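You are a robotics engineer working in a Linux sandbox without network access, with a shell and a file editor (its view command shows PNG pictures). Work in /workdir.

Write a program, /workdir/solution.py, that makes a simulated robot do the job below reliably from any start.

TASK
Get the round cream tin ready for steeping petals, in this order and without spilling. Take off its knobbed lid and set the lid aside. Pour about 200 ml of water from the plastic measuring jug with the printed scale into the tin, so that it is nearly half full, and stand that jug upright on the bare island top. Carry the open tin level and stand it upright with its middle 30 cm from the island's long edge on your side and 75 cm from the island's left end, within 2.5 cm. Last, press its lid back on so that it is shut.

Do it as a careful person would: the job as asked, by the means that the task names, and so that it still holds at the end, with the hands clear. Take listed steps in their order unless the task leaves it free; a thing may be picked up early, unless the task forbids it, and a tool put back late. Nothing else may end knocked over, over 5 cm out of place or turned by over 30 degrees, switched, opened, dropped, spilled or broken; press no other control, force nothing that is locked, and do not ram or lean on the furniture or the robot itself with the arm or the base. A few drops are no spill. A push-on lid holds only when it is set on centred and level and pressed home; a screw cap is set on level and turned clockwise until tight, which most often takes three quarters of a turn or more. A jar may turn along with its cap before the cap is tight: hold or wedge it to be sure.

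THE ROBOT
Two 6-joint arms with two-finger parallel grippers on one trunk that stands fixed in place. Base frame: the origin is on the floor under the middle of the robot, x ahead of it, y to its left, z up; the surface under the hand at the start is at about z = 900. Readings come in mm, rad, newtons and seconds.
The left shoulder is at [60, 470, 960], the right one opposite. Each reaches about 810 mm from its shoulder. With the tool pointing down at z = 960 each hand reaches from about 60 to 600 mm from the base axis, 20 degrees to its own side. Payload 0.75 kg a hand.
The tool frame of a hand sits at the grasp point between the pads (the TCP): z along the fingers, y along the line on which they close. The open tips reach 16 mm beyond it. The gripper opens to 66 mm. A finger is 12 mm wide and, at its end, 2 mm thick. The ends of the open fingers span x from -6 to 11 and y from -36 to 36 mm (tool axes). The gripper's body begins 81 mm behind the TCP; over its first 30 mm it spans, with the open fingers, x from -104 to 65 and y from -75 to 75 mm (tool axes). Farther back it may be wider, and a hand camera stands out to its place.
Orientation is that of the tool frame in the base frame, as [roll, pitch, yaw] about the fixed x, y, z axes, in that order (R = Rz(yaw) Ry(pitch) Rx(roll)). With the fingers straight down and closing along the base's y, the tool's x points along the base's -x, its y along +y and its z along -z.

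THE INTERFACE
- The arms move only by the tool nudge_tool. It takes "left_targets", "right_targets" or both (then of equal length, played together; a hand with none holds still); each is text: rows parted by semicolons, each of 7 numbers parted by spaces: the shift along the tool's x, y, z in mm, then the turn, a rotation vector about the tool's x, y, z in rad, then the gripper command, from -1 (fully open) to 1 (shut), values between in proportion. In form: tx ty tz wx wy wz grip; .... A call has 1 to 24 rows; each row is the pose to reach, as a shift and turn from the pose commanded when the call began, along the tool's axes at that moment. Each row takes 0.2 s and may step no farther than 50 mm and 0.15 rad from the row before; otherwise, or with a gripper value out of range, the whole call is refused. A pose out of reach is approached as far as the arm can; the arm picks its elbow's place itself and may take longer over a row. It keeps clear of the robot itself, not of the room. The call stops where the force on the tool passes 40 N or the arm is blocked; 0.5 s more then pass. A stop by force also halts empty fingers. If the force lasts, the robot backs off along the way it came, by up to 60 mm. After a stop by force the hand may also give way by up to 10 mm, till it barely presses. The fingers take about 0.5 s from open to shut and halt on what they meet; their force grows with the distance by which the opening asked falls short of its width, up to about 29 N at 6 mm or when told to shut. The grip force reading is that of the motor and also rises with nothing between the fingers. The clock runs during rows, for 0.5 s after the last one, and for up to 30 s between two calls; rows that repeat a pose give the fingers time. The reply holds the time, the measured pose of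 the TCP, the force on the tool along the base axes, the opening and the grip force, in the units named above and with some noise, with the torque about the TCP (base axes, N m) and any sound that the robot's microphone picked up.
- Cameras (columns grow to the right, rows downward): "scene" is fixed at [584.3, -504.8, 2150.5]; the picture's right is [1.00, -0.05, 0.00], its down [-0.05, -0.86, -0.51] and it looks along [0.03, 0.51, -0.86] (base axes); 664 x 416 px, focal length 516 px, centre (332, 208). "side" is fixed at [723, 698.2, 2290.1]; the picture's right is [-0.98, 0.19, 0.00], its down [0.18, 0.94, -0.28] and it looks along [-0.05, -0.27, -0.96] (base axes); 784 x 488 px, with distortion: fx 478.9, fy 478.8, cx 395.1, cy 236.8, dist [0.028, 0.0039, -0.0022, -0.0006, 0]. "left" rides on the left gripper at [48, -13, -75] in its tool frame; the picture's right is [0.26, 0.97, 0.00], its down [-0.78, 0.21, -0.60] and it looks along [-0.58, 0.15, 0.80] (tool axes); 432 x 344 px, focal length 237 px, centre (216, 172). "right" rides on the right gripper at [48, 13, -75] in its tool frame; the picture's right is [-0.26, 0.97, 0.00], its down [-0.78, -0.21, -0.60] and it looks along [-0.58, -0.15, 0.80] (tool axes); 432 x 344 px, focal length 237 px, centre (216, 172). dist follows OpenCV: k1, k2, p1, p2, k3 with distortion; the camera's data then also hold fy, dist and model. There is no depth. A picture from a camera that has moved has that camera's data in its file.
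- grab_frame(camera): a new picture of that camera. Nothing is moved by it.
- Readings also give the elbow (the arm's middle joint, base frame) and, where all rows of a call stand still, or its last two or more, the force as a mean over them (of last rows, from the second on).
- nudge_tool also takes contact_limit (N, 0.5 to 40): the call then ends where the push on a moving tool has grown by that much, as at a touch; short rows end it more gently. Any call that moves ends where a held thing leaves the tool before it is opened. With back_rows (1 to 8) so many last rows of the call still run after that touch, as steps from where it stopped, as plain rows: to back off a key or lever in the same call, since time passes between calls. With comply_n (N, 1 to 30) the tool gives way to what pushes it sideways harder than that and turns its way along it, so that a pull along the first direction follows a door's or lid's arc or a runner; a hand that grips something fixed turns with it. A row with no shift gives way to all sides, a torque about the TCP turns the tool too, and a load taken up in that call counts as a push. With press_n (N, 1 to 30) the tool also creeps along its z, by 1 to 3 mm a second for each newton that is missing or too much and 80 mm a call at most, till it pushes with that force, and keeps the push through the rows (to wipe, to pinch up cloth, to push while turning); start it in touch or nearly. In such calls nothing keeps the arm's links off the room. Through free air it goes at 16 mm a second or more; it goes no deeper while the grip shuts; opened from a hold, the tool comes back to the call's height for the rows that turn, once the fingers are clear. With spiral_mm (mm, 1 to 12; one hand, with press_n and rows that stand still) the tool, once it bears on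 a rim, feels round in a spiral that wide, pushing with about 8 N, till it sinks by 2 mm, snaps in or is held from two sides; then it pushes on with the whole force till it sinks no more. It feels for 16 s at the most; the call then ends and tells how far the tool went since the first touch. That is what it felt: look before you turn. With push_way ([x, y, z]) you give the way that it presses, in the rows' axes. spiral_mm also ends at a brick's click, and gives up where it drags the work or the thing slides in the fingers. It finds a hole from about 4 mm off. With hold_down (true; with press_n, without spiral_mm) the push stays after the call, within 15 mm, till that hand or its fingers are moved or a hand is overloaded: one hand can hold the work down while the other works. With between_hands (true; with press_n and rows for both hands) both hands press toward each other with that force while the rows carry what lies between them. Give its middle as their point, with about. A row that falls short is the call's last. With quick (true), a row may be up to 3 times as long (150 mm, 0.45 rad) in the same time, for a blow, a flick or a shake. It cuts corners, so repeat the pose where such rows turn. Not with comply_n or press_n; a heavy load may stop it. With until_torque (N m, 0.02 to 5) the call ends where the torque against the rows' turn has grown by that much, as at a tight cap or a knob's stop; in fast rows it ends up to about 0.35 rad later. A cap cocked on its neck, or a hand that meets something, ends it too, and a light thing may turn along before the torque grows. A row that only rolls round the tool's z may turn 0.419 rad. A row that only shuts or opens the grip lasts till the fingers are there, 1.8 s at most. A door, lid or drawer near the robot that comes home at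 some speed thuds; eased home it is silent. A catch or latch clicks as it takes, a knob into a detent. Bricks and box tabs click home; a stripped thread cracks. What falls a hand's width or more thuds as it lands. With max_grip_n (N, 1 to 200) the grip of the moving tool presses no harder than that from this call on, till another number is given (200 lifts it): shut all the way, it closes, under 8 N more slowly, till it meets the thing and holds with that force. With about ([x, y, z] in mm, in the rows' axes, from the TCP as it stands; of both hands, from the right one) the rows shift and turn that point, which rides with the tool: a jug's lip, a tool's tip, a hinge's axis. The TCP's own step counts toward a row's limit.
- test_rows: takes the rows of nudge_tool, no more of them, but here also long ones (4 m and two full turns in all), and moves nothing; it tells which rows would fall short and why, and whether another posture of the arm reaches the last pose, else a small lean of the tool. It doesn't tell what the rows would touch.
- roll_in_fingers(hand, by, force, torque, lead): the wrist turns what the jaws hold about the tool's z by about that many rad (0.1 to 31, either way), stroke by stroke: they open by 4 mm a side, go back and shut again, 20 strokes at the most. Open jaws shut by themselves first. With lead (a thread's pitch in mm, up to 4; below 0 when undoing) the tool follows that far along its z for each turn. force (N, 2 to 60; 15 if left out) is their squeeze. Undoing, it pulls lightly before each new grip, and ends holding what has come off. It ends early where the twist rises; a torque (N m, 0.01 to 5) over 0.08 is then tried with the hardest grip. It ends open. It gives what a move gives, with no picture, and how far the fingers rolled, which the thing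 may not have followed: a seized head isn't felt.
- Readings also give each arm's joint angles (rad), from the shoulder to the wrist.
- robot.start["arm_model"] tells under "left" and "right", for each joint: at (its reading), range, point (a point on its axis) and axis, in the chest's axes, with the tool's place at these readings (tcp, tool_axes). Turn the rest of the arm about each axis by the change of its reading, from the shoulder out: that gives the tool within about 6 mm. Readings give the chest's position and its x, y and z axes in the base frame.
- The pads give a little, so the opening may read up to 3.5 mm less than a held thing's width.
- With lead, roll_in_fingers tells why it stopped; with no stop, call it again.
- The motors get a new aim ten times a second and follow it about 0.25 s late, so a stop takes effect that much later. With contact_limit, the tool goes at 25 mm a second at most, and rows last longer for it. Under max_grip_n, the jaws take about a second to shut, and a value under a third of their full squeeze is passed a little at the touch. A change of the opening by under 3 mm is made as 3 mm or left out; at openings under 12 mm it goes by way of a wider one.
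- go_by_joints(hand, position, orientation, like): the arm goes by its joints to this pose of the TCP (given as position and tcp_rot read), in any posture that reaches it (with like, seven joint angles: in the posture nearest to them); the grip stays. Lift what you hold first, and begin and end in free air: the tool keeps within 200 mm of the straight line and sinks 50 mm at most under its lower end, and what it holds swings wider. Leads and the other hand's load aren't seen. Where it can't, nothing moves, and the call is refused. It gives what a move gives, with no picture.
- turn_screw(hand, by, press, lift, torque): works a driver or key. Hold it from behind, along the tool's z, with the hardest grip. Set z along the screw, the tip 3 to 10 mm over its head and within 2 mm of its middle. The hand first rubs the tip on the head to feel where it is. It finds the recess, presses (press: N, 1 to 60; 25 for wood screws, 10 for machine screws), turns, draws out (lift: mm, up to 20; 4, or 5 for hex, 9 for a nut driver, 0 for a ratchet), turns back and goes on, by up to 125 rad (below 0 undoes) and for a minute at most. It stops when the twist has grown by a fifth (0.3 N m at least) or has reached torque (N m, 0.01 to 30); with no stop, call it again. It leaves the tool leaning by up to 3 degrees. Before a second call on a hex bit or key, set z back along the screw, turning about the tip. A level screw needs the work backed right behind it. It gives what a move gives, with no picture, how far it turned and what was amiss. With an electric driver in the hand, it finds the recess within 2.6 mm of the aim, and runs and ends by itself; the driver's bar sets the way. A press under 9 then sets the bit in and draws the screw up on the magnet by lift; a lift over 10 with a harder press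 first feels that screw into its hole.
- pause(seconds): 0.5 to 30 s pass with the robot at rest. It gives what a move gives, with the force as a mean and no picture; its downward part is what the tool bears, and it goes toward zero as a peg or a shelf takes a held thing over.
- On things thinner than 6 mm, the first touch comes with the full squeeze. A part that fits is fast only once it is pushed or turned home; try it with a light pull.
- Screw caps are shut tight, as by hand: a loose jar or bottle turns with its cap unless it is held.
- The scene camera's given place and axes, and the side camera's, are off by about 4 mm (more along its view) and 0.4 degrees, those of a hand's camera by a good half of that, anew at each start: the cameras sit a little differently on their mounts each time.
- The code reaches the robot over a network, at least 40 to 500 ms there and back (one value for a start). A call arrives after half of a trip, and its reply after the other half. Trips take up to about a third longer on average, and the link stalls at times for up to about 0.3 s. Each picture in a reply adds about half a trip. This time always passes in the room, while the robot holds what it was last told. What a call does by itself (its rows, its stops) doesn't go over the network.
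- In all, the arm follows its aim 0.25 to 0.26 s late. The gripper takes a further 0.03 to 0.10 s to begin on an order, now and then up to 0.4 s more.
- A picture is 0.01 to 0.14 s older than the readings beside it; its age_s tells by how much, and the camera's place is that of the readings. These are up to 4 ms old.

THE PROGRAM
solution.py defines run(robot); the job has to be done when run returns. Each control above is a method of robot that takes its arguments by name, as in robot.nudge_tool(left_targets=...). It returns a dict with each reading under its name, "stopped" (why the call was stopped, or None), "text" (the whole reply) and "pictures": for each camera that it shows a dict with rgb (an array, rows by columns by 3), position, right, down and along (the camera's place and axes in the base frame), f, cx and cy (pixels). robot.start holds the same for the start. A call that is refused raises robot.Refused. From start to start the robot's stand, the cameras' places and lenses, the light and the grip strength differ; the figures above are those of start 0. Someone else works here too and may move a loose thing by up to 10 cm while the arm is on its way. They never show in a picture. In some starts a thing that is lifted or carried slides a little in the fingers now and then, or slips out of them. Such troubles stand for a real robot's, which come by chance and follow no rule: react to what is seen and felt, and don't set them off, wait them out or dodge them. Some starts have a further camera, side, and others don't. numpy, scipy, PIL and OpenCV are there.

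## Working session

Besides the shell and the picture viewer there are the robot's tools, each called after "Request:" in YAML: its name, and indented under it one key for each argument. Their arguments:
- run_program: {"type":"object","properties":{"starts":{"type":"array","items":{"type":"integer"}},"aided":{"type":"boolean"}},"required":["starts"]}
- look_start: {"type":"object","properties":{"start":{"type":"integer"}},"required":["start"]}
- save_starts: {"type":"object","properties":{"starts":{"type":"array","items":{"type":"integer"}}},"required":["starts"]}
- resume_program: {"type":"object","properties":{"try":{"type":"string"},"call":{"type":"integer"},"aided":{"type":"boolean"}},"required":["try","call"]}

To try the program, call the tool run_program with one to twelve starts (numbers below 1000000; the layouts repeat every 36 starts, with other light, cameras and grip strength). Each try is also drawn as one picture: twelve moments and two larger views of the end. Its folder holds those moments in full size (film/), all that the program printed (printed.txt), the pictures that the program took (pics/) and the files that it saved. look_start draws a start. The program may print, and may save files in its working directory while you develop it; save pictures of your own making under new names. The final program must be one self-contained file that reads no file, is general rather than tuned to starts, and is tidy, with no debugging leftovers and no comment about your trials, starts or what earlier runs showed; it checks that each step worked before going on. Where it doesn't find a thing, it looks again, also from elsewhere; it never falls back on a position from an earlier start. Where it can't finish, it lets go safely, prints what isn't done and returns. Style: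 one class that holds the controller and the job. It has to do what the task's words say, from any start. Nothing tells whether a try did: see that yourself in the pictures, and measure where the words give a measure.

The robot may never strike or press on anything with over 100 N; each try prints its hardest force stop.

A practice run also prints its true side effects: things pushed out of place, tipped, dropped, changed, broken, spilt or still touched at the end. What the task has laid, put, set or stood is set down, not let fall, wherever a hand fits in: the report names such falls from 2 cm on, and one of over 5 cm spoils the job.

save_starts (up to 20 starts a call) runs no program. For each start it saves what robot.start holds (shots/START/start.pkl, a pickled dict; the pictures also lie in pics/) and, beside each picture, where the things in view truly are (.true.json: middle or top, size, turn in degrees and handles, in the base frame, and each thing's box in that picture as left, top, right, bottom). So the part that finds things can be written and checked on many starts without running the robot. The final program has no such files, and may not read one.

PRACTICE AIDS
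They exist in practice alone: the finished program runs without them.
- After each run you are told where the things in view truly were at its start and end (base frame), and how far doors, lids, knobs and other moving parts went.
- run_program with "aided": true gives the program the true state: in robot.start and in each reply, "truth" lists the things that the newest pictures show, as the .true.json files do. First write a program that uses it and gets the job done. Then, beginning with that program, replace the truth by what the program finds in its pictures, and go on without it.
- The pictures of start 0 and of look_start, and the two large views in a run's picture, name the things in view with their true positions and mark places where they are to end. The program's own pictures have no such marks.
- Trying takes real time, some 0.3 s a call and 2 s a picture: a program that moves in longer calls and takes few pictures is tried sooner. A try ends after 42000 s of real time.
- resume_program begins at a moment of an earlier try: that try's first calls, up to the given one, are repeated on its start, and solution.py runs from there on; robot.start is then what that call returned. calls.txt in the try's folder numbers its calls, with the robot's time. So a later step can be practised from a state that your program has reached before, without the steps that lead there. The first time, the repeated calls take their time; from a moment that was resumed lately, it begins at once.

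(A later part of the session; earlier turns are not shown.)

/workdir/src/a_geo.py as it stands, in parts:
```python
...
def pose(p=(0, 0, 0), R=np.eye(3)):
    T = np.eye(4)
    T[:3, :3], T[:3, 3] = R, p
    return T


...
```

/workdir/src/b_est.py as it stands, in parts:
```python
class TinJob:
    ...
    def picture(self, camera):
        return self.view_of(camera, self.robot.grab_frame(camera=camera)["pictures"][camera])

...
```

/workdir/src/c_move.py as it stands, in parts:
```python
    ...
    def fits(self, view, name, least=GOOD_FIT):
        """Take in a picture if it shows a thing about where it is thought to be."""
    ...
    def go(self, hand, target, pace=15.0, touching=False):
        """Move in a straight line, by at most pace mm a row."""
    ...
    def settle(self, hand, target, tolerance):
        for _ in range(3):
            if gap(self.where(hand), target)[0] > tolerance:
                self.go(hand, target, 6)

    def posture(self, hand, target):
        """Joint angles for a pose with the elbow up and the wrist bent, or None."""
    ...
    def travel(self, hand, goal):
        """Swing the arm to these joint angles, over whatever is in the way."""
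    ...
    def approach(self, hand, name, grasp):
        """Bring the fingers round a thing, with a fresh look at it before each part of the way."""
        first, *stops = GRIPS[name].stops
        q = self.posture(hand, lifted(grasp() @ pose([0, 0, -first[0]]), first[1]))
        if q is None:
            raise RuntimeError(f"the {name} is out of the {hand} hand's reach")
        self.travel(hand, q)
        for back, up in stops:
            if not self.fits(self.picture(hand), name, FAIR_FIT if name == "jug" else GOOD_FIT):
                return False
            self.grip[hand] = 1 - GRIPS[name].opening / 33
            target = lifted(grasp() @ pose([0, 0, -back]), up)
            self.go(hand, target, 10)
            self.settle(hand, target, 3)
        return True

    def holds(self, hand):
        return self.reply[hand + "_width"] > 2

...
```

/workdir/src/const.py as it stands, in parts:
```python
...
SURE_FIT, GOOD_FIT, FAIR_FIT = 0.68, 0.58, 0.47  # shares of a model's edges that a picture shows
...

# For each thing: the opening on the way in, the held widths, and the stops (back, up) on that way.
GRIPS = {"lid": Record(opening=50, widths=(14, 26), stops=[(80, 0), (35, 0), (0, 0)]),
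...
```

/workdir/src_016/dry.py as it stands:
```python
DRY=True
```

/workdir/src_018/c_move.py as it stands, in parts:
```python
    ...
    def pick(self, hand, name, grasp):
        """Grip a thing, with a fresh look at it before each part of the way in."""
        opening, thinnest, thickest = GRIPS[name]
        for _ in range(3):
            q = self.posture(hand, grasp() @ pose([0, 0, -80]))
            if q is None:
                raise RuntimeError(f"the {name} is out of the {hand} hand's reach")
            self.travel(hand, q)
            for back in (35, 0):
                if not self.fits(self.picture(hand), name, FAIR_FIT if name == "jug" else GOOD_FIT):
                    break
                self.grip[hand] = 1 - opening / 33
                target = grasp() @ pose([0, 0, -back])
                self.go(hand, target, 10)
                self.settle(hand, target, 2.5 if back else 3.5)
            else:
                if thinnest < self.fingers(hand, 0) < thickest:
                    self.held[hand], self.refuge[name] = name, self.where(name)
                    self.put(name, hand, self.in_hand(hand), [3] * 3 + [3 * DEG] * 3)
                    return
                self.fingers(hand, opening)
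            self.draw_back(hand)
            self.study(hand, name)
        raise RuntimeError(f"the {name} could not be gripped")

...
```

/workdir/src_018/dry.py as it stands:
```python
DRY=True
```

```bash
cd /workdir && cat src/harness.py src/dry.py mk.sh final.sh sm.py ld.py
```

```text
# ======================= dev harness =======================
import sys, pickle, traceback, time, glob, os
_print=print
def print(*a):
    if str(a[0]).startswith('trouble') and not isinstance(sys.exc_info()[1],RuntimeError): a=(*a,traceback.format_exc()[-700:])
    with open('log.txt','a') as f: _print(*a,file=f)
    if str(a[0]).startswith(('BRIEF','Traceback','not done','done','trouble')): _print(*a)
np.set_printoptions(precision=1, suppress=True, linewidth=170)
_wl=water_line; LINE=[0,0]
def water_line(*a): LINE[:]=_wl(*a); return tuple(LINE)
def overlay(j,view,names,size=300):
    im=view.rgb[:,:,::-1].astype(np.uint8)
    e=j.model_edges(view,names) if all(n in j.mount for n in names) else Record(pixels=[])
    if not len(e.pixels): lo=np.zeros(2); sc=size/max(im.shape[:2])
    else:
        lo=e.pixels.min(0)-12; hi=e.pixels.max(0)+12; sc=size/(hi-lo).max()
    im=cv2.warpAffine(im,np.array([[sc,0,-lo[0]*sc],[0,sc,-lo[1]*sc]]),(size,size),flags=cv2.INTER_CUBIC)
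    if len(e.pixels):
        o,s=edge_peaks(view,e,3); g=(s*np.exp(-.5*(o/.7)**2)).max(1)
        for p,k in zip((e.pixels-lo)*sc,g): cv2.circle(im,(int(p[0]*16),int(p[1]*16)),18,(0,200,0) if k>.4 else(255,0,255),-1,cv2.LINE_AA,4)
    return im
class Spy:
    def __init__(s,robot): s.robot=robot; s.start=robot.start; s.Refused=robot.Refused; s.n=0; s.truth={}; s.log=[]; s.keep(robot.start)
    def keep(s,rep):
        for t in rep.get('truth') or []: s.truth[t['name']]=(s.n,t)
    def __getattr__(s,name):
        def f(**kw):
            s.n+=1; rep=getattr(s.robot,name)(**kw); s.keep(rep); s.log.append((name,kw,rep))
            if 'text' in rep:
                ex=[l for l in rep['text'].split('\n') if l.startswith('heard') or 'out of reach' in l]
                if rep.get('stopped') or ex: print(f'  !! call {s.n} {name}',ex,(rep.get('stopped') or '')[:90])
            return rep
        return f
TN={'tin':('petal tin',[0,0,40]),'lid':('lid',[0,0,21]),'jug':('measuring jug',[-15,0,72.5])}
class Dev(TinJob):
    def __init__(s,robot):
        s.seen=0; s.moves=[]; s.states={}; s.sights=[]; s.brief=[]; super().__init__(robot)
        if NOSIDE(robot.start): s.fixed=['scene']; s.brief.append('noside')
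    def state(s): return pickle.dumps({k:v for k,v in s.__dict__.items() if k not in('robot','states','moves','sights','tops','open_view') and not callable(v)})
    def checkpoint(s,name):
        while name in s.states: name+='+'
        n=max(i+1 for i,l in enumerate(s.robot.log) if l[0]!='grab_frame')+s.robot.n-len(s.robot.log) if s.robot.log else 0
        s.states[name]=(n,s.state()); print(f'== {name} call {n} t={s.reply["time_s"]}')
    def survey(s): s.checkpoint('survey'); super().survey()
    def take_off_lid(s): s.checkpoint('take_off_lid'); super().take_off_lid()
    def pour(s):
        s.checkpoint('pour')
        if DRY<2: super().pour()
    def pour_in(s,*a): s.checkpoint('pour_in'); super().pour_in(*a)
    def watch(s,*a): r=super().watch(*a); return (250 if s.held['right'] or 'pour_in' in s.states else r) if DRY else r
    def carry_tin(s): s.checkpoint('carry_tin'); super().carry_tin()
    def shut_tin(s): s.checkpoint('shut_tin'); super().shut_tin()
    def press_lid(s): s.checkpoint('hover'); return super().press_lid()
    def lid_is_home(s):
        seat=inverse(s.where('tin')@LID_SEAT)@s.where('lid'); print('  SEAT',seat[:3,3],round(tilt(seat)/DEG,1),s.lid_sound,round(s.off_goal(),1)); return super().lid_is_home()
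    def vs(s,name):
        if name not in TN or name not in s.mount: return ''
        n,t=s.robot.truth.get(TN[name][0],(-9,None)); T=s.where(name); c=apply(T,TN[name][1])
        return f'{name} {c} tilt {tilt(T)/DEG:.1f}'+(f' yaw {heading(T[:3,0])/DEG:.0f}' if name=='jug' else '')+(f' ERR {c-t["centre"]} tilt {t["tilt"]}' if n==s.robot.n else '')
    def tell(s,kind,view,names,ok,before):
        s.seen+=1; print(f'  #{s.seen} c{s.robot.n} {kind} {view.camera[:-7]} {"ok" if ok else "NO"} q={s.quality:.2f} shown={s.shown:.2f}',s.vs(names[0]) or (names[0],s.place(names[0]) if names[0] in s.mount else ''))
        im=s.over; cv2.putText(im,f'{s.seen} {view.camera[:-7]} {"ok" if ok else "NO"} {s.quality:.2f}',(4,16),0,.55,(0,255,255) if ok else (0,0,255),2); cv2.imwrite(f'o{s.seen:03d}.jpg',im)
        s.sights.append((s.seen,s.robot.n,kind,view.camera[:-7],names,before))
    def snap(s,view,names,q):
        s.quality=q; s.over=overlay(s,view,names); s.shown=s.model_edges(view,names).shown if all(n in s.mount for n in names) else 0; return q
    def fit(s,view,names): return s.snap(view,names,super().fit(view,names))
    def search(s,view,names,*a): return s.snap(view,names,super().search(view,names,*a))
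    def lite(s): return pickle.dumps({k:getattr(s,k) for k in('x','P','mount','q','reply','held')})
    def fits(s,view,name,*a,**k): b=s.lite(); names=s.group(name); ok=super().fits(view,name,*a,**k); s.tell('fit',view,names,ok,b); return ok
    def spots(s,view,name,*a): b=s.lite(); names=s.group(name); ok=super().spots(view,name,*a); s.tell('search',view,names,ok,b); return ok
    def follow(s,hand,path,*a,**k):
        r=super().follow(hand,path,*a,**k); T=forward(s.arms[hand],path[-1])[0]; H=s.where(hand); s.moves.append((hand,np.array(path)))
        print(f'c{s.robot.n} {hand} {H[:3,3]} err {H[:3,3]-T[:3,3]} {gap(H,T)[1]/DEG:.1f}deg F {np.array(s.reply[hand+"_force"])} w {s.reply[hand+"_width"]} J35 {s.q[hand][[2,4]]/DEG}'); return r
    def fingers(s,hand,o): w=super().fingers(hand,o); print(f'c{s.robot.n} fingers {hand} {o} -> {w}'); return w
    def gauge_tin(s,*a):
        r=super().gauge_tin(*a); print(f'  TIN {r:.0f} ml level {LINE[0]} step {LINE[1]:.3f} tipped {s.tipped()/DEG:.1f} spout',apply(s.where('jug'),SPOUT)-s.place('tin'))
        if r: s.brief.append(f'{r:.0f}')
        return r
    def gauge_jug(s,*a): r=super().gauge_jug(*a); print(f'  JUG {r:.0f} ml level {LINE[0]} step {LINE[1]:.3f}'); s.brief.append(f'jug{r:.0f}'); return r
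    def plan_pour(s): r=super().plan_pour(); print('  PLAN',r and (r[0]/DEG,np.min(r[1],0)/DEG,np.max(r[1],0)/DEG)); return r
    def measure_island(s):
        super().measure_island(); print('  corner',s.place('island'),heading(s.where('island')[:3,0])/DEG,'goal',s.goal())
RESUME=None
DRY=0
JOB=Dev
NOSIDE=lambda start: False
def run(robot):
    spy=Spy(robot)
    if RESUME:
        d=pickle.load(open(glob.glob(f'/workdir/runs/{RESUME[0]}*/dev.pkl')[0],'rb')); now=robot.start; spy.start=d['start']; j=JOB(spy)
        spy.n,st=d['states'][RESUME[1]]; j.__dict__.update(pickle.loads(st)); j.take_readings(now); j.tops=d['tops']; j.open_view=d['open_view']
    else: j=JOB(spy)
    t0=time.time()
    try:
        if RESUME: RESUME[2](j)
        else: j.work()
    except Exception: print(traceback.format_exc()[-900:])
    finally:
        print('offsets',j.x[j.slot['left']]/DEG,j.x[j.slot['right']]/DEG,'real',round(time.time()-t0))
        print('BRIEF',' '.join(j.brief))
        pickle.dump(dict(start=spy.start,states=j.states,moves=j.moves,sights=j.sights,tops=getattr(j,'tops',None),open_view=getattr(j,'open_view',None),log=spy.log,first=spy.n-len(spy.log)),open('dev.pkl','wb'))
DRY=1
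NOSIDE=lambda st: int(np.asarray(st['pictures']['scene']['rgb']).sum())%3==0
#!/bin/bash
cd /workdir/src && cat a_geo.py const.py b_est.py c_move.py d_job.py harness.py "$@" > /workdir/solution.py && python3 -m py_compile /workdir/solution.py
#!/bin/bash
cd /workdir/src && cat a_geo.py const.py b_est.py c_move.py d_job.py e_run.py > /workdir/solution.py && python3 -m py_compile /workdir/solution.py
from ld import *
import sys
run=sys.argv[1]
for f in sorted(glob.glob(f'runs/{run}_start*'),key=lambda f:int(f.split('start')[1])):
    s=int(f.split('start')[1]); d=dev(run,s); tr=[]; goal=None
    for i,(n,kw,rep) in enumerate(d['log']):
        for t in rep.get('truth') or []:
            if t['name']=='petal tin': tr.append((i+1,np.array(t['centre'][:2]),t['tilt']))
            if t['name']=='island top': goal=np.array(t['centre'][:2] if 'centre' in t else t['top'][:2])+[-160,-150]
    h=d['states']['hover'][0]; j=at(d,'hover')
    est=j.place('tin')[:2]; true=[p for i,p,_ in tr if i<=h][-1]
    print(s,'goal est err (tin frame)',(j.goal()[:2]-est)-(goal-true),'set err',est-j.goal()[:2],'hook drag',tr[-1][1]-true,'final',tr[-1][1]-goal,'max tilt',max(t for _,_,t in tr),'hook',[(i-h,(p-true).astype(int).tolist()) for i,p,_ in tr if h<i<=h+6])
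import pickle,glob,sys,types,numpy as np
src=''.join(open('/workdir/src/'+f).read() for f in('a_geo.py','const.py','b_est.py','c_move.py','d_job.py','harness.py'))
exec(compile(src,'sol','exec'),globals())
print=_print
class Fake:
    Refused=Exception
    def __init__(s,st): s.start=st
__all__=[k for k in globals() if not k.startswith("_")]+["dev","at","sight"]
def dev(run,start=None):
    return pickle.load(open(glob.glob(f'/workdir/runs/{run}_start{"*" if start is None else start}/dev.pkl')[0],'rb'))
def at(d,name):
    j=TinJob(Fake(d['start'])); j.__dict__.update(pickle.loads(d['states'][name][1])); j.tops=d['tops']; j.open_view=d['open_view']; return j
def sight(d,k):
    n,call,kind,cam,names,b=[s for s in d['sights'] if s[0]==k][0]
    j=TinJob(Fake(d['start'])); j.__dict__.update(pickle.loads(b)); j.tops=d['tops']; j.open_view=d['open_view']
    rep=d['log'][call-1-d['first']][2]
    return j,j.view_of(cam,rep['pictures'][cam]),names,{t['name']:t for t in rep.get('truth') or []}
```

```bash
cd /workdir && cp -r src src_019 && python3 - <<'E'
import re
p='src/const.py'; s=open(p).read()
a=s.index('# For each thing: the opening')
s=s[:a]+'''# For each thing: the fingers' opening on the way in, and the widths of a good hold.
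GRIPS = {"lid": Record(opening=50, widths=(14, 26)), "tin": Record(opening=33, widths=(2, 12)),
         "jug": Record(opening=27, widths=(5, 16))}


'''
open(p,'w').write(s)
p='src/c_move.py'; s=open(p).read()
a=s.index('        first, *stops = GRIPS[name].stops'); b=s.index('    def holds(self')
s=s[:a]+'''        q = self.posture(hand, grasp() @ pose([0, 0, -80]))
        if q is None:
            raise RuntimeError(f"the {name} is out of the {hand} hand's reach")
        self.travel(hand, q)
        for back in (35, 0):
            if not (self.fits(self.picture(hand), name, FAIR_FIT if name == "jug" else GOOD_FIT)
                    or any(self.fits(self.picture(camera), name, SURE_FIT) for camera in self.fixed)):
                return False
            self.grip[hand] = 1 - GRIPS[name].opening / 33
            target = grasp() @ pose([0, 0, -back])
            self.go(hand, target, 10)
            self.settle(hand, target, 3)
        return True

'''+s[b:]
open(p,'w').write(s)
E
grep -h "fit s\|fit side\|fit scene" runs/019_start*/log.txt | awk '{print $4,$5,$8,$6}' | sort | awk '{k=$1" "$2" "$3; n[k]++; q=substr($4,3); s[k]+=q; if(!(k in mn)||q<mn[k])mn[k]=q} END{for(k in n) print k,n[k],s[k]/n[k],mn[k]}' | sort
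grep -h "fit right\|fit left" runs/019_start*/log.txt | awk '{print $4,$5,$8,$6}' | sort | awk '{k=$1" "$2" "$3; n[k]++; q=substr($4,3); s[k]+=q; if(!(k in mn)||q<mn[k])mn[k]=q} END{for(k in n) print k,n[k],s[k]/n[k],mn[k]}' | sort
```

```text
scene NO jug 1 0.45 0.45
scene ok ('island', 8 0.89 0.73
scene ok jug 28 0.859286 0.67
scene ok tin 21 0.893333 0.79
side NO tin 6 0 0.00
side ok ('island', 5 0.964 0.95
side ok jug 20 0.812 0.69
side ok tin 12 0.895 0.80
left NO jug 1 0.52 0.52
left ok ('island', 24 0.917917 0.75
left ok jug 14 0.781429 0.65
left ok lid 65 0.936615 0.88
left ok tin 137 0.930438 0.85
right NO jug 14 0.337143 0.22
right ok jug 71 0.796197 0.56
right ok lid 14 0.908571 0.88
right ok tin 32 0.855 0.72
```

```bash
cd /workdir && cat runs/019_start2210/log.txt | cut -c1-190 | sed -n 1,400p | awk 'NR>=1' | grep -n "==\|!!\|trouble\|NO" | head -60; ls runs | tail -20
```

```text
1:== survey call 0 t=0.0
19:== take_off_lid call 20 t=45.5
26:  !! call 30 nudge_tool ['heard: pop'] 
38:== pour call 39 t=85.2
62:== pour_in call 62 t=135.3
90:== carry_tin call 85 t=174.3
114:== shut_tin call 108 t=211.8
115:== carry_tin+ call 108 t=211.8
129:  !! call 124 nudge_tool [] stopped in row 13 (left hand): the held thing left the tool; the commanded pose is now the
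131:trouble: the lid slipped out of the fingers
134:== shut_tin+ call 127 t=243.5
135:== carry_tin++ call 127 t=243.5
148:  !! call 140 nudge_tool [] stopped in row 3 (left hand): the held thing left the tool; the commanded pose is now the 
150:trouble: the lid slipped out of the fingers
153:== shut_tin++ call 143 t=273.2
154:== carry_tin+++ call 143 t=273.2
176:== hover call 164 t=307.7
182:  !! call 170 nudge_tool ['heard: snap'] 
016_start9
017_start6
018_start12
018_start13
018_start14
018_start15
018_start16
018_start17
018_start18
018_start19
018_start20
018_start21
019_start1037
019_start2210
019_start3391
019_start4712
019_start5903
019_start6150
019_start7426
019_start8839
```

```bash
cd /workdir && cat > src/wet.py <<'E'
NOSIDE=lambda st: int(np.asarray(st['pictures']['scene']['rgb']).sum())%3==0
E
./mk.sh wet.py && tail -3 solution.py
```

```text
        print('BRIEF',' '.join(j.brief))
        pickle.dump(dict(start=spy.start,states=j.states,moves=j.moves,sights=j.sights,tops=getattr(j,'tops',None),open_view=getattr(j,'open_view',None),log=spy.log,first=spy.n-len(spy.log)),open('dev.pkl','wb'))
NOSIDE=lambda st: int(np.asarray(st['pictures']['scene']['rgb']).sum())%3==0
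```

Request:
run_program:
  starts: [7426,10001,10102,10203,10304,10405,10506,10607,10708,10809]
  aided: true

```text
start 7426: the program ran to its end; ended at 343 s after 176 calls; force stops 0; side effects: none; picture: runs/020_start7426/film.png
truly, at the start (base frame, mm): petal tin middle [410.0, 70.0, 940.0], turned -90.0 degrees; measuring jug middle [410.0, -165.0, 972.0], turned -90.0 degrees; island top top [710.0, 350.0, 900.0], turned -90.0 degrees; lid middle [410.0, 70.0, 988.0], turned -90.0 degrees; rose petal middle [336.0, -574.0, 903.0], turned -19.0 degrees; rose middle [420.0, -566.0, 926.0], turned -106.0 degrees; short rose middle [468.0, -473.0, 932.0], turned -130.0 degrees; rose middle [442.0, -566.0, 925.0], turned -119.0 degrees; rose middle [476.0, -580.0, 942.0], turned -130.0 degrees; rose middle [446.0, -602.0, 920.0], turned -133.0 degrees; rose middle [488.0, -620.0, 929.0], turned -131.0 degrees; rose leaf middle [444.0, -689.0, 902.0], turned -101.0 degrees; rose leaf middle [490.0, -658.0, 902.0], turned 96.0 degrees; rose middle [505.0, -615.0, 928.0], turned -138.0 degrees; rose petal middle [587.0, -448.0, 902.0], turned 149.0 degrees; rose leaf middle [547.0, -622.0, 901.0], turned -46.0 degrees
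truly, at the end (base frame, mm): petal tin middle [549.0, 196.0, 940.0], turned -79.0 degrees; measuring jug middle [413.0, -161.0, 972.0], turned -89.0 degrees; island top top [710.0, 350.0, 900.0], turned -90.0 degrees; lid middle [549.0, 196.0, 988.0], turned -72.0 degrees; rose middle [420.0, -566.0, 926.0], turned -106.0 degrees; short rose middle [468.0, -473.0, 932.0], turned -130.0 degrees; rose middle [476.0, -580.0, 942.0], turned -130.0 degrees; rose middle [442.0, -566.0, 925.0], turned -119.0 degrees; rose leaf middle [540.0, 337.0, 901.0], turned 76.0 degrees; rose leaf middle [545.0, -183.0, 902.0], turned -61.0 degrees; rose middle [446.0, -602.0, 920.0], turned -133.0 degrees; rose petal middle [587.0, -448.0, 902.0], turned 149.0 degrees; petal bowl middle [630.0, 380.0, 934.0], turned -90.0 degrees; rose middle [488.0, -620.0, 929.0], turned -131.0 degrees; rose petal middle [612.0, -404.0, 902.0], turned -4.0 degrees; stem offcut middle [612.0, -222.0, 903.0], turned -124.0 degrees
truly, parts that move: kitchen scale tare button slides from 0 (shut) to 2 (open) mm: -0 at the start, -0 to -0 on the way, -0 at the end
done
BRIEF jug321 71 150 181 191 216 jug126 216

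start 10001: the program ran to its end; ended at 303 s after 166 calls; force stops 0; side effects: none; picture: runs/020_start10001/film.png
truly, at the start (base frame, mm): petal tin middle [410.0, 70.0, 940.0], turned -90.0 degrees; measuring jug middle [410.0, -165.0, 972.0], turned -90.0 degrees; island top top [710.0, 350.0, 900.0], turned -90.0 degrees; lid middle [410.0, 70.0, 988.0], turned -90.0 degrees; rose petal middle [336.0, -574.0, 903.0], turned -19.0 degrees; rose middle [420.0, -566.0, 926.0], turned -106.0 degrees; stem offcut middle [356.0, -620.0, 902.0], turned 175.0 degrees; short rose middle [468.0, -473.0, 932.0], turned -130.0 degrees; rose middle [442.0, -566.0, 925.0], turned -119.0 degrees; rose middle [476.0, -580.0, 942.0], turned -130.0 degrees; rose middle [446.0, -602.0, 920.0], turned -133.0 degrees; rose middle [488.0, -620.0, 929.0], turned -131.0 degrees; rose leaf middle [444.0, -689.0, 902.0], turned -101.0 degrees; rose leaf middle [490.0, -658.0, 902.0], turned 96.0 degrees; rose leaf middle [540.0, 337.0, 901.0], turned 76.0 degrees; rose middle [505.0, -615.0, 928.0], turned -138.0 degrees
truly, at the end (base frame, mm): petal tin middle [555.0, 202.0, 940.0], turned -78.0 degrees; measuring jug middle [408.0, -161.0, 972.0], turned -90.0 degrees; island top top [710.0, 350.0, 900.0], turned -90.0 degrees; lid middle [555.0, 202.0, 988.0], turned -72.0 degrees; rose middle [420.0, -566.0, 926.0], turned -106.0 degrees; short rose middle [468.0, -473.0, 932.0], turned -130.0 degrees; rose middle [476.0, -580.0, 942.0], turned -130.0 degrees; rose middle [442.0, -566.0, 925.0], turned -119.0 degrees; rose leaf middle [545.0, -183.0, 902.0], turned -61.0 degrees; rose middle [446.0, -602.0, 920.0], turned -133.0 degrees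; rose petal middle [587.0, -448.0, 902.0], turned 149.0 degrees; petal bowl middle [630.0, 380.0, 934.0], turned -90.0 degrees; rose middle [488.0, -620.0, 929.0], turned -131.0 degrees; rose petal middle [612.0, -404.0, 902.0], turned -4.0 degrees; stem offcut middle [612.0, -222.0, 903.0], turned -124.0 degrees; rose middle [505.0, -615.0, 928.0], turned -138.0 degrees
truly, parts that move: kitchen scale tare button slides from 0 (shut) to 2 (open) mm: -0 at the start, -0 to -0 on the way, -0 at the end
done
BRIEF noside jug321 78 136 185 209 jug126 198

start 10102: the program ran to its end; ended at 301 s after 173 calls; force stops 0; side effects: none; picture: runs/020_start10102/film.png
truly, at the start (base frame, mm): petal tin middle [410.0, 70.0, 940.0], turned -90.0 degrees; measuring jug middle [410.0, -165.0, 972.0], turned -90.0 degrees; island top top [710.0, 350.0, 900.0], turned -90.0 degrees; lid middle [410.0, 70.0, 988.0], turned -90.0 degrees; rose petal middle [336.0, -574.0, 903.0], turned -19.0 degrees; rose middle [420.0, -566.0, 926.0], turned -106.0 degrees; stem offcut middle [356.0, -620.0, 902.0], turned 175.0 degrees; short rose middle [468.0, -473.0, 932.0], turned -130.0 degrees; rose middle [442.0, -566.0, 925.0], turned -119.0 degrees; rose middle [476.0, -580.0, 942.0], turned -130.0 degrees; rose middle [446.0, -602.0, 920.0], turned -133.0 degrees; rose middle [488.0, -620.0, 929.0], turned -131.0 degrees; rose leaf middle [444.0, -689.0, 902.0], turned -101.0 degrees; rose leaf middle [490.0, -658.0, 902.0], turned 96.0 degrees; rose middle [505.0, -615.0, 928.0], turned -138.0 degrees; rose petal middle [587.0, -448.0, 902.0], turned 149.0 degrees
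truly, at the end (base frame, mm): petal tin middle [554.0, 196.0, 940.0], turned -78.0 degrees; measuring jug middle [413.0, -162.0, 972.0], turned -89.0 degrees; island top top [710.0, 350.0, 900.0], turned -90.0 degrees; lid middle [554.0, 196.0, 988.0], turned -70.0 degrees; rose middle [420.0, -566.0, 926.0], turned -106.0 degrees; short rose middle [468.0, -473.0, 932.0], turned -130.0 degrees; rose leaf middle [540.0, 337.0, 901.0], turned 76.0 degrees; rose middle [476.0, -580.0, 942.0], turned -130.0 degrees; rose middle [442.0, -566.0, 925.0], turned -119.0 degrees; rose leaf middle [545.0, -183.0, 902.0], turned -61.0 degrees; rose middle [446.0, -602.0, 920.0], turned -133.0 degrees; petal bowl middle [630.0, 380.0, 934.0], turned -90.0 degrees; rose petal middle [587.0, -448.0, 902.0], turned 149.0 degrees; rose middle [488.0, -620.0, 929.0], turned -131.0 degrees; rose petal middle [612.0, -404.0, 902.0], turned -4.0 degrees; stem offcut middle [612.0, -222.0, 903.0], turned -124.0 degrees
truly, parts that move: kitchen scale tare button slides from 0 (shut) to 2 (open) mm: -0 at the start, -0 to -0 on the way, -0 at the end
done
BRIEF jug321 74 122 188 205 jug126 219

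start 10203: the program ran to its end; ended at 297 s after 174 calls; force stops 0; side effects: none; picture: runs/020_start10203/film.png
truly, at the start (base frame, mm): petal tin middle [410.0, 70.0, 940.0], turned -90.0 degrees; measuring jug middle [410.0, -165.0, 972.0], turned -90.0 degrees; island top top [710.0, 350.0, 900.0], turned -90.0 degrees; lid middle [410.0, 70.0, 988.0], turned -90.0 degrees; rose petal middle [336.0, -574.0, 903.0], turned -19.0 degrees; rose middle [420.0, -566.0, 926.0], turned -106.0 degrees; short rose middle [468.0, -473.0, 932.0], turned -130.0 degrees; stem offcut middle [356.0, -620.0, 902.0], turned 175.0 degrees; rose middle [442.0, -566.0, 925.0], turned -119.0 degrees; rose middle [476.0, -580.0, 942.0], turned -130.0 degrees; rose middle [446.0, -602.0, 920.0], turned -133.0 degrees; rose middle [488.0, -620.0, 929.0], turned -131.0 degrees; rose leaf middle [444.0, -689.0, 902.0], turned -101.0 degrees; rose leaf middle [490.0, -658.0, 902.0], turned 96.0 degrees; rose middle [505.0, -615.0, 928.0], turned -138.0 degrees; rose petal middle [587.0, -448.0, 902.0], turned 149.0 degrees
truly, at the end (base frame, mm): petal tin middle [555.0, 202.0, 940.0], turned -78.0 degrees; measuring jug middle [412.0, -160.0, 972.0], turned -89.0 degrees; island top top [710.0, 350.0, 900.0], turned -90.0 degrees; lid middle [555.0, 202.0, 988.0], turned -68.0 degrees; rose middle [420.0, -566.0, 926.0], turned -106.0 degrees; short rose middle [468.0, -473.0, 932.0], turned -130.0 degrees; rose middle [476.0, -580.0, 942.0], turned -130.0 degrees; rose middle [442.0, -566.0, 925.0], turned -119.0 degrees; rose leaf middle [540.0, 337.0, 901.0], turned 76.0 degrees; rose middle [446.0, -602.0, 920.0], turned -133.0 degrees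; rose leaf middle [545.0, -183.0, 902.0], turned -61.0 degrees; rose petal middle [587.0, -448.0, 902.0], turned 149.0 degrees; rose middle [488.0, -620.0, 929.0], turned -131.0 degrees; petal bowl middle [630.0, 380.0, 934.0], turned -90.0 degrees; rose petal middle [612.0, -404.0, 902.0], turned -4.0 degrees; stem offcut middle [612.0, -222.0, 903.0], turned -124.0 degrees
truly, parts that move: kitchen scale tare button slides from 0 (shut) to 2 (open) mm: -0 at the start, -0 to -0 on the way, -0 at the end
done
BRIEF jug321 67 98 195 198 jug126 198

start 10304: the program ran to its end; ended at 331 s after 198 calls; force stops 1, the hardest at 40 N; side effects: none; picture: runs/020_start10304/film.png
truly, at the start (base frame, mm): petal tin middle [410.0, -30.0, 940.0], turned -90.0 degrees; measuring jug middle [410.0, -265.0, 972.0], turned -90.0 degrees; island top top [710.0, 250.0, 900.0], turned -90.0 degrees; lid middle [410.0, -30.0, 988.0], turned -90.0 degrees; rose middle [420.0, -666.0, 926.0], turned -106.0 degrees; short rose middle [468.0, -573.0, 932.0], turned -130.0 degrees; rose petal middle [336.0, -674.0, 903.0], turned -19.0 degrees; rose middle [442.0, -666.0, 925.0], turned -119.0 degrees; rose middle [476.0, -680.0, 942.0], turned -130.0 degrees; rose middle [446.0, -702.0, 920.0], turned -133.0 degrees; stem offcut middle [356.0, -720.0, 902.0], turned 175.0 degrees; rose middle [488.0, -720.0, 929.0], turned -131.0 degrees; rose petal middle [587.0, -548.0, 902.0], turned 149.0 degrees; rose leaf middle [545.0, -283.0, 902.0], turned -61.0 degrees; rose petal middle [612.0, -504.0, 902.0], turned -4.0 degrees; rose middle [505.0, -715.0, 928.0], turned -138.0 degrees
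truly, at the end (base frame, mm): petal tin middle [556.0, 99.0, 940.0], turned -70.0 degrees; measuring jug middle [412.0, -261.0, 972.0], turned -88.0 degrees; island top top [710.0, 250.0, 900.0], turned -90.0 degrees; lid middle [556.0, 99.0, 988.0], turned -72.0 degrees; rose leaf middle [540.0, 237.0, 901.0], turned 76.0 degrees; rose leaf middle [545.0, -283.0, 902.0], turned -61.0 degrees; rose middle [420.0, -666.0, 926.0], turned -106.0 degrees; short rose middle [468.0, -573.0, 932.0], turned -130.0 degrees; petal bowl middle [630.0, 280.0, 934.0], turned -90.0 degrees; rose petal middle [568.0, -184.0, 903.0], turned 19.0 degrees; stem offcut middle [612.0, -322.0, 903.0], turned -124.0 degrees; rose middle [476.0, -680.0, 942.0], turned -130.0 degrees; rose middle [442.0, -666.0, 925.0], turned -119.0 degrees; gift card middle [580.0, 480.0, 900.0], turned -86.0 degrees; bud vase middle [400.0, 650.0, 975.0], turned -90.0 degrees; stem offcut middle [530.0, -87.0, 903.0], turned 59.0 degrees
truly, parts that move: kitchen scale tare button slides from 0 (shut) to 2 (open) mm: -0 at the start, -0 to -0 on the way, -0 at the end
done
BRIEF jug313 67 136 167 198 jug96 223

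start 10405: the program ran to its end; ended at 361 s after 217 calls; force stops 0; side effects: none; picture: runs/020_start10405/film.png
truly, at the start (base frame, mm): petal tin middle [410.0, 70.0, 940.0], turned -90.0 degrees; measuring jug middle [410.0, -165.0, 972.0], turned -90.0 degrees; island top top [710.0, 350.0, 900.0], turned -90.0 degrees; lid middle [410.0, 70.0, 988.0], turned -90.0 degrees; rose petal middle [336.0, -574.0, 903.0], turned -19.0 degrees; rose middle [420.0, -566.0, 926.0], turned -106.0 degrees; stem offcut middle [356.0, -620.0, 902.0], turned 175.0 degrees; short rose middle [468.0, -473.0, 932.0], turned -130.0 degrees; rose middle [442.0, -566.0, 925.0], turned -119.0 degrees; rose middle [476.0, -580.0, 942.0], turned -130.0 degrees; rose middle [446.0, -602.0, 920.0], turned -133.0 degrees; rose middle [488.0, -620.0, 929.0], turned -131.0 degrees; rose leaf middle [444.0, -689.0, 902.0], turned -101.0 degrees; rose leaf middle [490.0, -658.0, 902.0], turned 96.0 degrees; rose middle [505.0, -615.0, 928.0], turned -138.0 degrees; rose petal middle [587.0, -448.0, 902.0], turned 149.0 degrees
truly, at the end (base frame, mm): petal tin middle [558.0, 208.0, 940.0], turned -83.0 degrees; measuring jug middle [411.0, -162.0, 972.0], turned -90.0 degrees; island top top [710.0, 350.0, 900.0], turned -90.0 degrees; lid middle [558.0, 208.0, 988.0], turned -69.0 degrees; rose middle [420.0, -566.0, 926.0], turned -106.0 degrees; short rose middle [468.0, -473.0, 932.0], turned -130.0 degrees; rose middle [476.0, -580.0, 942.0], turned -130.0 degrees; rose middle [442.0, -566.0, 925.0], turned -119.0 degrees; rose leaf middle [540.0, 337.0, 901.0], turned 76.0 degrees; rose middle [446.0, -602.0, 920.0], turned -133.0 degrees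; rose leaf middle [545.0, -183.0, 902.0], turned -61.0 degrees; rose petal middle [587.0, -448.0, 902.0], turned 149.0 degrees; rose middle [488.0, -620.0, 929.0], turned -131.0 degrees; petal bowl middle [630.0, 380.0, 934.0], turned -90.0 degrees; rose petal middle [612.0, -404.0, 902.0], turned -4.0 degrees; stem offcut middle [612.0, -222.0, 903.0], turned -124.0 degrees
truly, parts that move: kitchen scale tare button slides from 0 (shut) to 2 (open) mm: -0 at the start, -0 to -0 on the way, -0 at the end
trouble: the tin slipped out of the fingers
trouble: the tin slipped out of the fingers
trouble: the lid slipped out of the fingers
done
BRIEF jug321 60 122 174 185 205 jug88 226

start 10506: the program ran to its end; ended at 282 s after 156 calls; force stops 0; side effects: none; picture: runs/020_start10506/film.png
truly, at the start (base frame, mm): petal tin middle [410.0, -30.0, 940.0], turned -90.0 degrees; measuring jug middle [410.0, -265.0, 972.0], turned -90.0 degrees; island top top [710.0, 250.0, 900.0], turned -90.0 degrees; lid middle [410.0, -30.0, 988.0], turned -90.0 degrees; rose middle [420.0, -666.0, 926.0], turned -106.0 degrees; short rose middle [468.0, -573.0, 932.0], turned -130.0 degrees; rose petal middle [336.0, -674.0, 903.0], turned -19.0 degrees; rose middle [442.0, -666.0, 925.0], turned -119.0 degrees; rose middle [476.0, -680.0, 942.0], turned -130.0 degrees; rose middle [446.0, -702.0, 920.0], turned -133.0 degrees; stem offcut middle [356.0, -720.0, 902.0], turned 175.0 degrees; rose middle [488.0, -720.0, 929.0], turned -131.0 degrees; rose petal middle [587.0, -548.0, 902.0], turned 149.0 degrees; rose leaf middle [545.0, -283.0, 902.0], turned -61.0 degrees; rose petal middle [612.0, -504.0, 902.0], turned -4.0 degrees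; rose middle [505.0, -715.0, 928.0], turned -138.0 degrees
truly, at the end (base frame, mm): petal tin middle [544.0, 88.0, 940.0], turned -65.0 degrees; measuring jug middle [410.0, -263.0, 972.0], turned -92.0 degrees; island top top [710.0, 250.0, 900.0], turned -90.0 degrees; lid middle [544.0, 88.0, 988.0], turned -72.0 degrees; rose leaf middle [545.0, -283.0, 902.0], turned -61.0 degrees; rose leaf middle [540.0, 237.0, 901.0], turned 76.0 degrees; rose middle [420.0, -666.0, 926.0], turned -106.0 degrees; short rose middle [468.0, -573.0, 932.0], turned -130.0 degrees; rose petal middle [568.0, -184.0, 903.0], turned 19.0 degrees; petal bowl middle [630.0, 280.0, 934.0], turned -90.0 degrees; stem offcut middle [612.0, -322.0, 903.0], turned -124.0 degrees; rose middle [476.0, -680.0, 942.0], turned -130.0 degrees; rose middle [442.0, -666.0, 925.0], turned -119.0 degrees; gift card middle [580.0, 480.0, 900.0], turned -86.0 degrees; bud vase middle [400.0, 650.0, 975.0], turned -90.0 degrees; stem offcut middle [530.0, -87.0, 903.0], turned 59.0 degrees
truly, parts that move: kitchen scale tare button slides from 0 (shut) to 2 (open) mm: -0 at the start, -0 to -0 on the way, -0 at the end; top left island unit drawer slides from 0 (shut) to 475 (open) mm: 0 at the start, 0 to 0 on the way, 0 at the end; second left island unit drawer slides from 0 (shut) to 475 (open) mm: 0 at the start, 0 to 0 on the way, 0 at the end
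done
BRIEF noside jug305 78 140 174 205 jug103 216

start 10607: the program ran to its end; ended at 290 s after 169 calls; force stops 0; side effects: none; picture: runs/020_start10607/film.png
truly, at the start (base frame, mm): petal tin middle [410.0, -30.0, 940.0], turned -90.0 degrees; measuring jug middle [410.0, -265.0, 972.0], turned -90.0 degrees; island top top [710.0, 250.0, 900.0], turned -90.0 degrees; lid middle [410.0, -30.0, 988.0], turned -90.0 degrees; rose middle [420.0, -666.0, 926.0], turned -106.0 degrees; bud vase middle [400.0, 650.0, 975.0], turned -90.0 degrees; short rose middle [468.0, -573.0, 932.0], turned -130.0 degrees; rose petal middle [336.0, -674.0, 903.0], turned -19.0 degrees; rose middle [442.0, -666.0, 925.0], turned -119.0 degrees; rose middle [476.0, -680.0, 942.0], turned -130.0 degrees; rose middle [446.0, -702.0, 920.0], turned -133.0 degrees; stem offcut middle [356.0, -720.0, 902.0], turned 175.0 degrees; gift card middle [580.0, 480.0, 900.0], turned -86.0 degrees; rose middle [488.0, -720.0, 929.0], turned -131.0 degrees; rose petal middle [587.0, -548.0, 902.0], turned 149.0 degrees; rose leaf middle [545.0, -283.0, 902.0], turned -61.0 degrees
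truly, at the end (base frame, mm): petal tin middle [551.0, 99.0, 940.0], turned -71.0 degrees; measuring jug middle [409.0, -262.0, 972.0], turned -89.0 degrees; island top top [710.0, 250.0, 900.0], turned -90.0 degrees; lid middle [551.0, 99.0, 988.0], turned -72.0 degrees; rose leaf middle [545.0, -283.0, 902.0], turned -61.0 degrees; rose leaf middle [540.0, 237.0, 901.0], turned 76.0 degrees; rose middle [420.0, -666.0, 926.0], turned -106.0 degrees; short rose middle [468.0, -573.0, 932.0], turned -130.0 degrees; rose petal middle [568.0, -184.0, 903.0], turned 19.0 degrees; stem offcut middle [612.0, -322.0, 903.0], turned -124.0 degrees; petal bowl middle [630.0, 280.0, 934.0], turned -90.0 degrees; rose middle [476.0, -680.0, 942.0], turned -130.0 degrees; rose middle [442.0, -666.0, 925.0], turned -119.0 degrees; gift card middle [580.0, 480.0, 900.0], turned -86.0 degrees; bud vase middle [400.0, 650.0, 975.0], turned -90.0 degrees; stem offcut middle [530.0, -87.0, 903.0], turned 59.0 degrees
truly, parts that move: kitchen scale tare button slides from 0 (shut) to 2 (open) mm: -0 at the start, -0 to -0 on the way, -0 at the end; top left island unit drawer slides from 0 (shut) to 475 (open) mm: 0 at the start, 0 to 0 on the way, 0 at the end; second left island unit drawer slides from 0 (shut) to 475 (open) mm: 0 at the start, 0 to 0 on the way, 0 at the end
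done
BRIEF jug321 71 122 178 202 jug118 209

start 10708: the program ran to its end; ended at 363 s after 172 calls; force stops 0; side effects: none; picture: runs/020_start10708/film.png
truly, at the start (base frame, mm): petal tin middle [410.0, 70.0, 940.0], turned -90.0 degrees; measuring jug middle [410.0, -165.0, 972.0], turned -90.0 degrees; island top top [710.0, 350.0, 900.0], turned -90.0 degrees; lid middle [410.0, 70.0, 988.0], turned -90.0 degrees; rose petal middle [336.0, -574.0, 903.0], turned -19.0 degrees; rose middle [420.0, -566.0, 926.0], turned -106.0 degrees; stem offcut middle [356.0, -620.0, 902.0], turned 175.0 degrees; short rose middle [468.0, -473.0, 932.0], turned -130.0 degrees; rose middle [442.0, -566.0, 925.0], turned -119.0 degrees; rose middle [476.0, -580.0, 942.0], turned -130.0 degrees; rose middle [446.0, -602.0, 920.0], turned -133.0 degrees; rose middle [488.0, -620.0, 929.0], turned -131.0 degrees; rose leaf middle [444.0, -689.0, 902.0], turned -101.0 degrees; rose leaf middle [490.0, -658.0, 902.0], turned 96.0 degrees; rose middle [505.0, -615.0, 928.0], turned -138.0 degrees; rose petal middle [587.0, -448.0, 902.0], turned 149.0 degrees
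truly, at the end (base frame, mm): petal tin middle [551.0, 198.0, 940.0], turned -78.0 degrees; measuring jug middle [410.0, -164.0, 972.0], turned -90.0 degrees; island top top [710.0, 350.0, 900.0], turned -90.0 degrees; lid middle [551.0, 198.0, 988.0], turned -69.0 degrees; rose middle [420.0, -566.0, 926.0], turned -106.0 degrees; short rose middle [468.0, -473.0, 932.0], turned -130.0 degrees; rose middle [476.0, -580.0, 942.0], turned -130.0 degrees; rose middle [442.0, -566.0, 925.0], turned -119.0 degrees; rose leaf middle [540.0, 337.0, 901.0], turned 76.0 degrees; rose middle [446.0, -602.0, 920.0], turned -133.0 degrees; rose leaf middle [545.0, -183.0, 902.0], turned -61.0 degrees; rose petal middle [587.0, -448.0, 902.0], turned 149.0 degrees; petal bowl middle [630.0, 380.0, 934.0], turned -90.0 degrees; rose middle [488.0, -620.0, 929.0], turned -131.0 degrees; rose petal middle [612.0, -404.0, 902.0], turned -4.0 degrees; stem offcut middle [612.0, -222.0, 903.0], turned -124.0 degrees
truly, parts that move: kitchen scale tare button slides from 0 (shut) to 2 (open) mm: -0 at the start, -0 to -0 on the way, -0 at the end
done
BRIEF jug321 78 133 191 198 jug111 205

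start 10809: the program ran to its end; ended at 359 s after 204 calls; force stops 0; side effects: none; picture: runs/020_start10809/film.png
truly, at the start (base frame, mm): petal tin middle [410.0, 70.0, 940.0], turned -90.0 degrees; measuring jug middle [410.0, -165.0, 972.0], turned -90.0 degrees; island top top [710.0, 350.0, 900.0], turned -90.0 degrees; lid middle [410.0, 70.0, 988.0], turned -90.0 degrees; rose petal middle [336.0, -574.0, 903.0], turned -19.0 degrees; rose middle [420.0, -566.0, 926.0], turned -106.0 degrees; stem offcut middle [356.0, -620.0, 902.0], turned 175.0 degrees; short rose middle [468.0, -473.0, 932.0], turned -130.0 degrees; rose middle [442.0, -566.0, 925.0], turned -119.0 degrees; rose middle [476.0, -580.0, 942.0], turned -130.0 degrees; rose middle [446.0, -602.0, 920.0], turned -133.0 degrees; rose middle [488.0, -620.0, 929.0], turned -131.0 degrees; rose leaf middle [444.0, -689.0, 902.0], turned -101.0 degrees; rose leaf middle [490.0, -658.0, 902.0], turned 96.0 degrees; rose middle [505.0, -615.0, 928.0], turned -138.0 degrees; rose petal middle [587.0, -448.0, 902.0], turned 149.0 degrees
truly, at the end (base frame, mm): petal tin middle [556.0, 202.0, 940.0], turned -76.0 degrees; measuring jug middle [408.0, -160.0, 972.0], turned -89.0 degrees; island top top [710.0, 350.0, 900.0], turned -90.0 degrees; lid middle [556.0, 202.0, 988.0], turned -68.0 degrees; rose middle [420.0, -566.0, 926.0], turned -106.0 degrees; short rose middle [468.0, -473.0, 932.0], turned -130.0 degrees; rose middle [476.0, -580.0, 942.0], turned -130.0 degrees; rose middle [442.0, -566.0, 925.0], turned -119.0 degrees; rose middle [446.0, -602.0, 920.0], turned -133.0 degrees; rose leaf middle [545.0, -183.0, 902.0], turned -61.0 degrees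; petal bowl middle [630.0, 380.0, 934.0], turned -90.0 degrees; rose petal middle [587.0, -448.0, 902.0], turned 149.0 degrees; rose middle [488.0, -620.0, 929.0], turned -131.0 degrees; rose petal middle [612.0, -404.0, 902.0], turned -4.0 degrees; stem offcut middle [612.0, -222.0, 903.0], turned -124.0 degrees; rose middle [505.0, -615.0, 928.0], turned -138.0 degrees
truly, parts that move: kitchen scale tare button slides from 0 (shut) to 2 (open) mm: -0 at the start, -0 to -0 on the way, -0 at the end; top left island unit drawer slides from 0 (shut) to 475 (open) mm: 0 at the start, 0 to 0 on the way, 0 at the end
done
BRIEF jug329 67 112 167 212 jug133 212
```

```bash
cd /workdir; for s in 10304 10809 10405; do echo "#### $s"; grep -n "==\|!!\|trouble\|NO\|SEAT\|JUG\|TIN" runs/020_start$s/log.txt | cut -c1-170; done
```

```text
#### 10304
1:== survey call 0 t=0.0
20:== take_off_lid call 20 t=45.1
30:  !! call 34 nudge_tool ['heard: pop'] 
42:== pour call 43 t=89.0
51:  JUG 313 ml level 41.75 step 0.067
55:  TIN 0 ml level 30.25 step 0.006 tipped 0.0 spout [   2.8 -150.   144. ]
65:== pour_in call 64 t=137.2
67:  TIN 0 ml level 16.25 step 0.004 tipped 5.2 spout [   9.8 -145.   173.7]
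71:  TIN 0 ml level 12.25 step 0.011 tipped 40.6 spout [ -0.2 -32.6 125.2]
77:  TIN 0 ml level 35.25 step 0.006 tipped 55.0 spout [ -0.  -19.3 103.5]
86:  TIN 67 ml level 12.25 step 0.028 tipped 63.9 spout [ -0.9 -16.3  98.5]
92:  TIN 136 ml level 22.25 step 0.035 tipped 67.1 spout [ -0.6 -15.3  98.2]
98:  TIN 167 ml level 26.75 step 0.037 tipped 70.8 spout [ -0.2 -15.8  97.1]
104:  TIN 198 ml level 31.25 step 0.037 tipped 72.7 spout [ -0.2 -15.9  97.9]
116:  JUG 96 ml level 13.75 step 0.058
119:  TIN 223 ml level 34.75 step 0.045 tipped 0.0 spout [   0.1 -146.9  144. ]
120:== carry_tin call 111 t=199.0
171:== shut_tin call 161 t=267.3
172:== carry_tin+ call 161 t=267.3
183:  !! call 174 nudge_tool [] stopped in row 1 (left hand): the force on the tool passed its limit at 40 N (the readings
198:== hover call 188 t=305.5
203:  !! call 193 nudge_tool ['heard: snap'] 
208:  SEAT [-0.  0. -0.] 0.9 snap 7.7
#### 10809
1:== survey call 0 t=0.0
3:  #2 c4 search side NO q=0.32 shown=0.99 ('jug', '')
22:== take_off_lid call 25 t=68.2
31:  !! call 37 nudge_tool ['heard: pop'] 
43:== pour call 46 t=104.5
52:  JUG 329 ml level 44.25 step 0.043
56:  TIN 0 ml level 24.75 step 0.004 tipped 0.0 spout [   2.8 -147.8  144. ]
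66:== pour_in call 68 t=156.3
68:  TIN 0 ml level 31.75 step 0.003 tipped 5.9 spout [   9.7 -144.2  170.1]
72:  TIN 0 ml level 11.25 step 0.002 tipped 39.5 spout [  5.4 -31.9 124.8]
78:  TIN 0 ml level 24.25 step 0.003 tipped 54.2 spout [  3.2 -18.8 103.8]
87:  TIN 67 ml level 12.25 step 0.031 tipped 62.9 spout [  2.1 -15.3  98.7]
93:  TIN 112 ml level 18.75 step 0.047 tipped 66.0 spout [  2.8 -14.7  99.1]
99:  TIN 167 ml level 26.75 step 0.046 tipped 70.4 spout [  3.7 -15.9  96.7]
105:  TIN 212 ml level 33.25 step 0.054 tipped 72.3 spout [  3.4 -14.6  98.2]
117:  JUG 133 ml level 19.25 step 0.037
120:  TIN 212 ml level 33.25 step 0.055 tipped -0.0 spout [  -1.7 -143.1  144. ]
121:== carry_tin call 115 t=222.7
131:  #58 c126 fit side NO q=0.00 shown=0.05 tin [402.2  69.8 968.3] tilt 0.3 ERR [-4.8 -1.2  0.3] tilt 1
132:  #59 c126 fit side NO q=0.00 shown=0.05 tin [402.2  69.8 968.3] tilt 0.3 ERR [-4.8 -1.2  0.3] tilt 1
173:== shut_tin call 165 t=289.2
174:== carry_tin+ call 165 t=289.2
199:== hover call 191 t=328.7
205:  !! call 197 nudge_tool ['heard: snap'] 
209:  SEAT [-0. -0. -0.] 1.0 snap 4.8
#### 10405
1:== survey call 0 t=0.0
21:== take_off_lid call 21 t=49.2
28:  !! call 31 nudge_tool ['heard: pop'] 
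40:== pour call 40 t=80.4
49:  JUG 321 ml level 43.25 step 0.045
53:  TIN 0 ml level 32.75 step 0.004 tipped -0.0 spout [  -0.9 -147.5  144. ]
63:== pour_in call 62 t=132.4
65:  TIN 0 ml level 11.25 step 0.004 tipped 6.6 spout [   7.  -145.   170.8]
69:  TIN 0 ml level 12.75 step 0.004 tipped 40.8 spout [  6.7 -32.8 122.3]
75:  TIN 0 ml level 30.75 step 0.004 tipped 54.6 spout [  4.2 -19.2 104.5]
84:  TIN 60 ml level 11.25 step 0.034 tipped 63.6 spout [  3.1 -16.   99.4]
90:  TIN 122 ml level 20.25 step 0.047 tipped 67.4 spout [  2.7 -14.5  96.5]
96:  TIN 174 ml level 27.75 step 0.055 tipped 71.0 spout [  3.1 -14.2  98.1]
102:  TIN 185 ml level 29.25 step 0.054 tipped 72.6 spout [  3.8 -14.1  97.7]
108:  TIN 205 ml level 32.25 step 0.054 tipped 74.2 spout [  4.  -17.5  96.7]
120:  JUG 88 ml level 13.25 step 0.039
123:  TIN 226 ml level 35.25 step 0.064 tipped -0.0 spout [   2.9 -146.   144. ]
124:== carry_tin call 114 t=195.8
133:  !! call 124 nudge_tool [] stopped in row 10 (left hand): the held thing left the tool; the commanded pose is now the
135:trouble: the tin slipped out of the fingers
138:== carry_tin+ call 127 t=217.4
150:  #66 c139 fit left NO q=0.49 shown=0.21 tin [419.6  83.7 949.1] tilt 4.0 ERR [ 7.6 -2.3  8.1] tilt 2
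151:  #67 c139 fit left NO q=0.53 shown=0.27 tin [419.6  83.7 949.1] tilt 4.0 ERR [ 7.6 -2.3  8.1] tilt 2
152:  !! call 140 nudge_tool [] stopped in row 7 (left hand): the held thing left the tool; the commanded pose is now the 
154:trouble: the tin slipped out of the fingers
157:== carry_tin++ call 143 t=239.2
184:== shut_tin call 168 t=270.7
185:== carry_tin+++ call 168 t=270.7
196:  !! call 181 nudge_tool [] stopped in row 4 (left hand): the held thing left the tool; the commanded pose is now the 
198:trouble: the lid slipped out of the fingers
201:== shut_tin+ call 184 t=295.1
202:== carry_tin++++ call 184 t=295.1
224:== hover call 206 t=333.3
229:  !! call 211 nudge_tool ['heard: snap'] 
234:  SEAT [ 0.1  0.  -0.4] 0.5 snap 7.3
```

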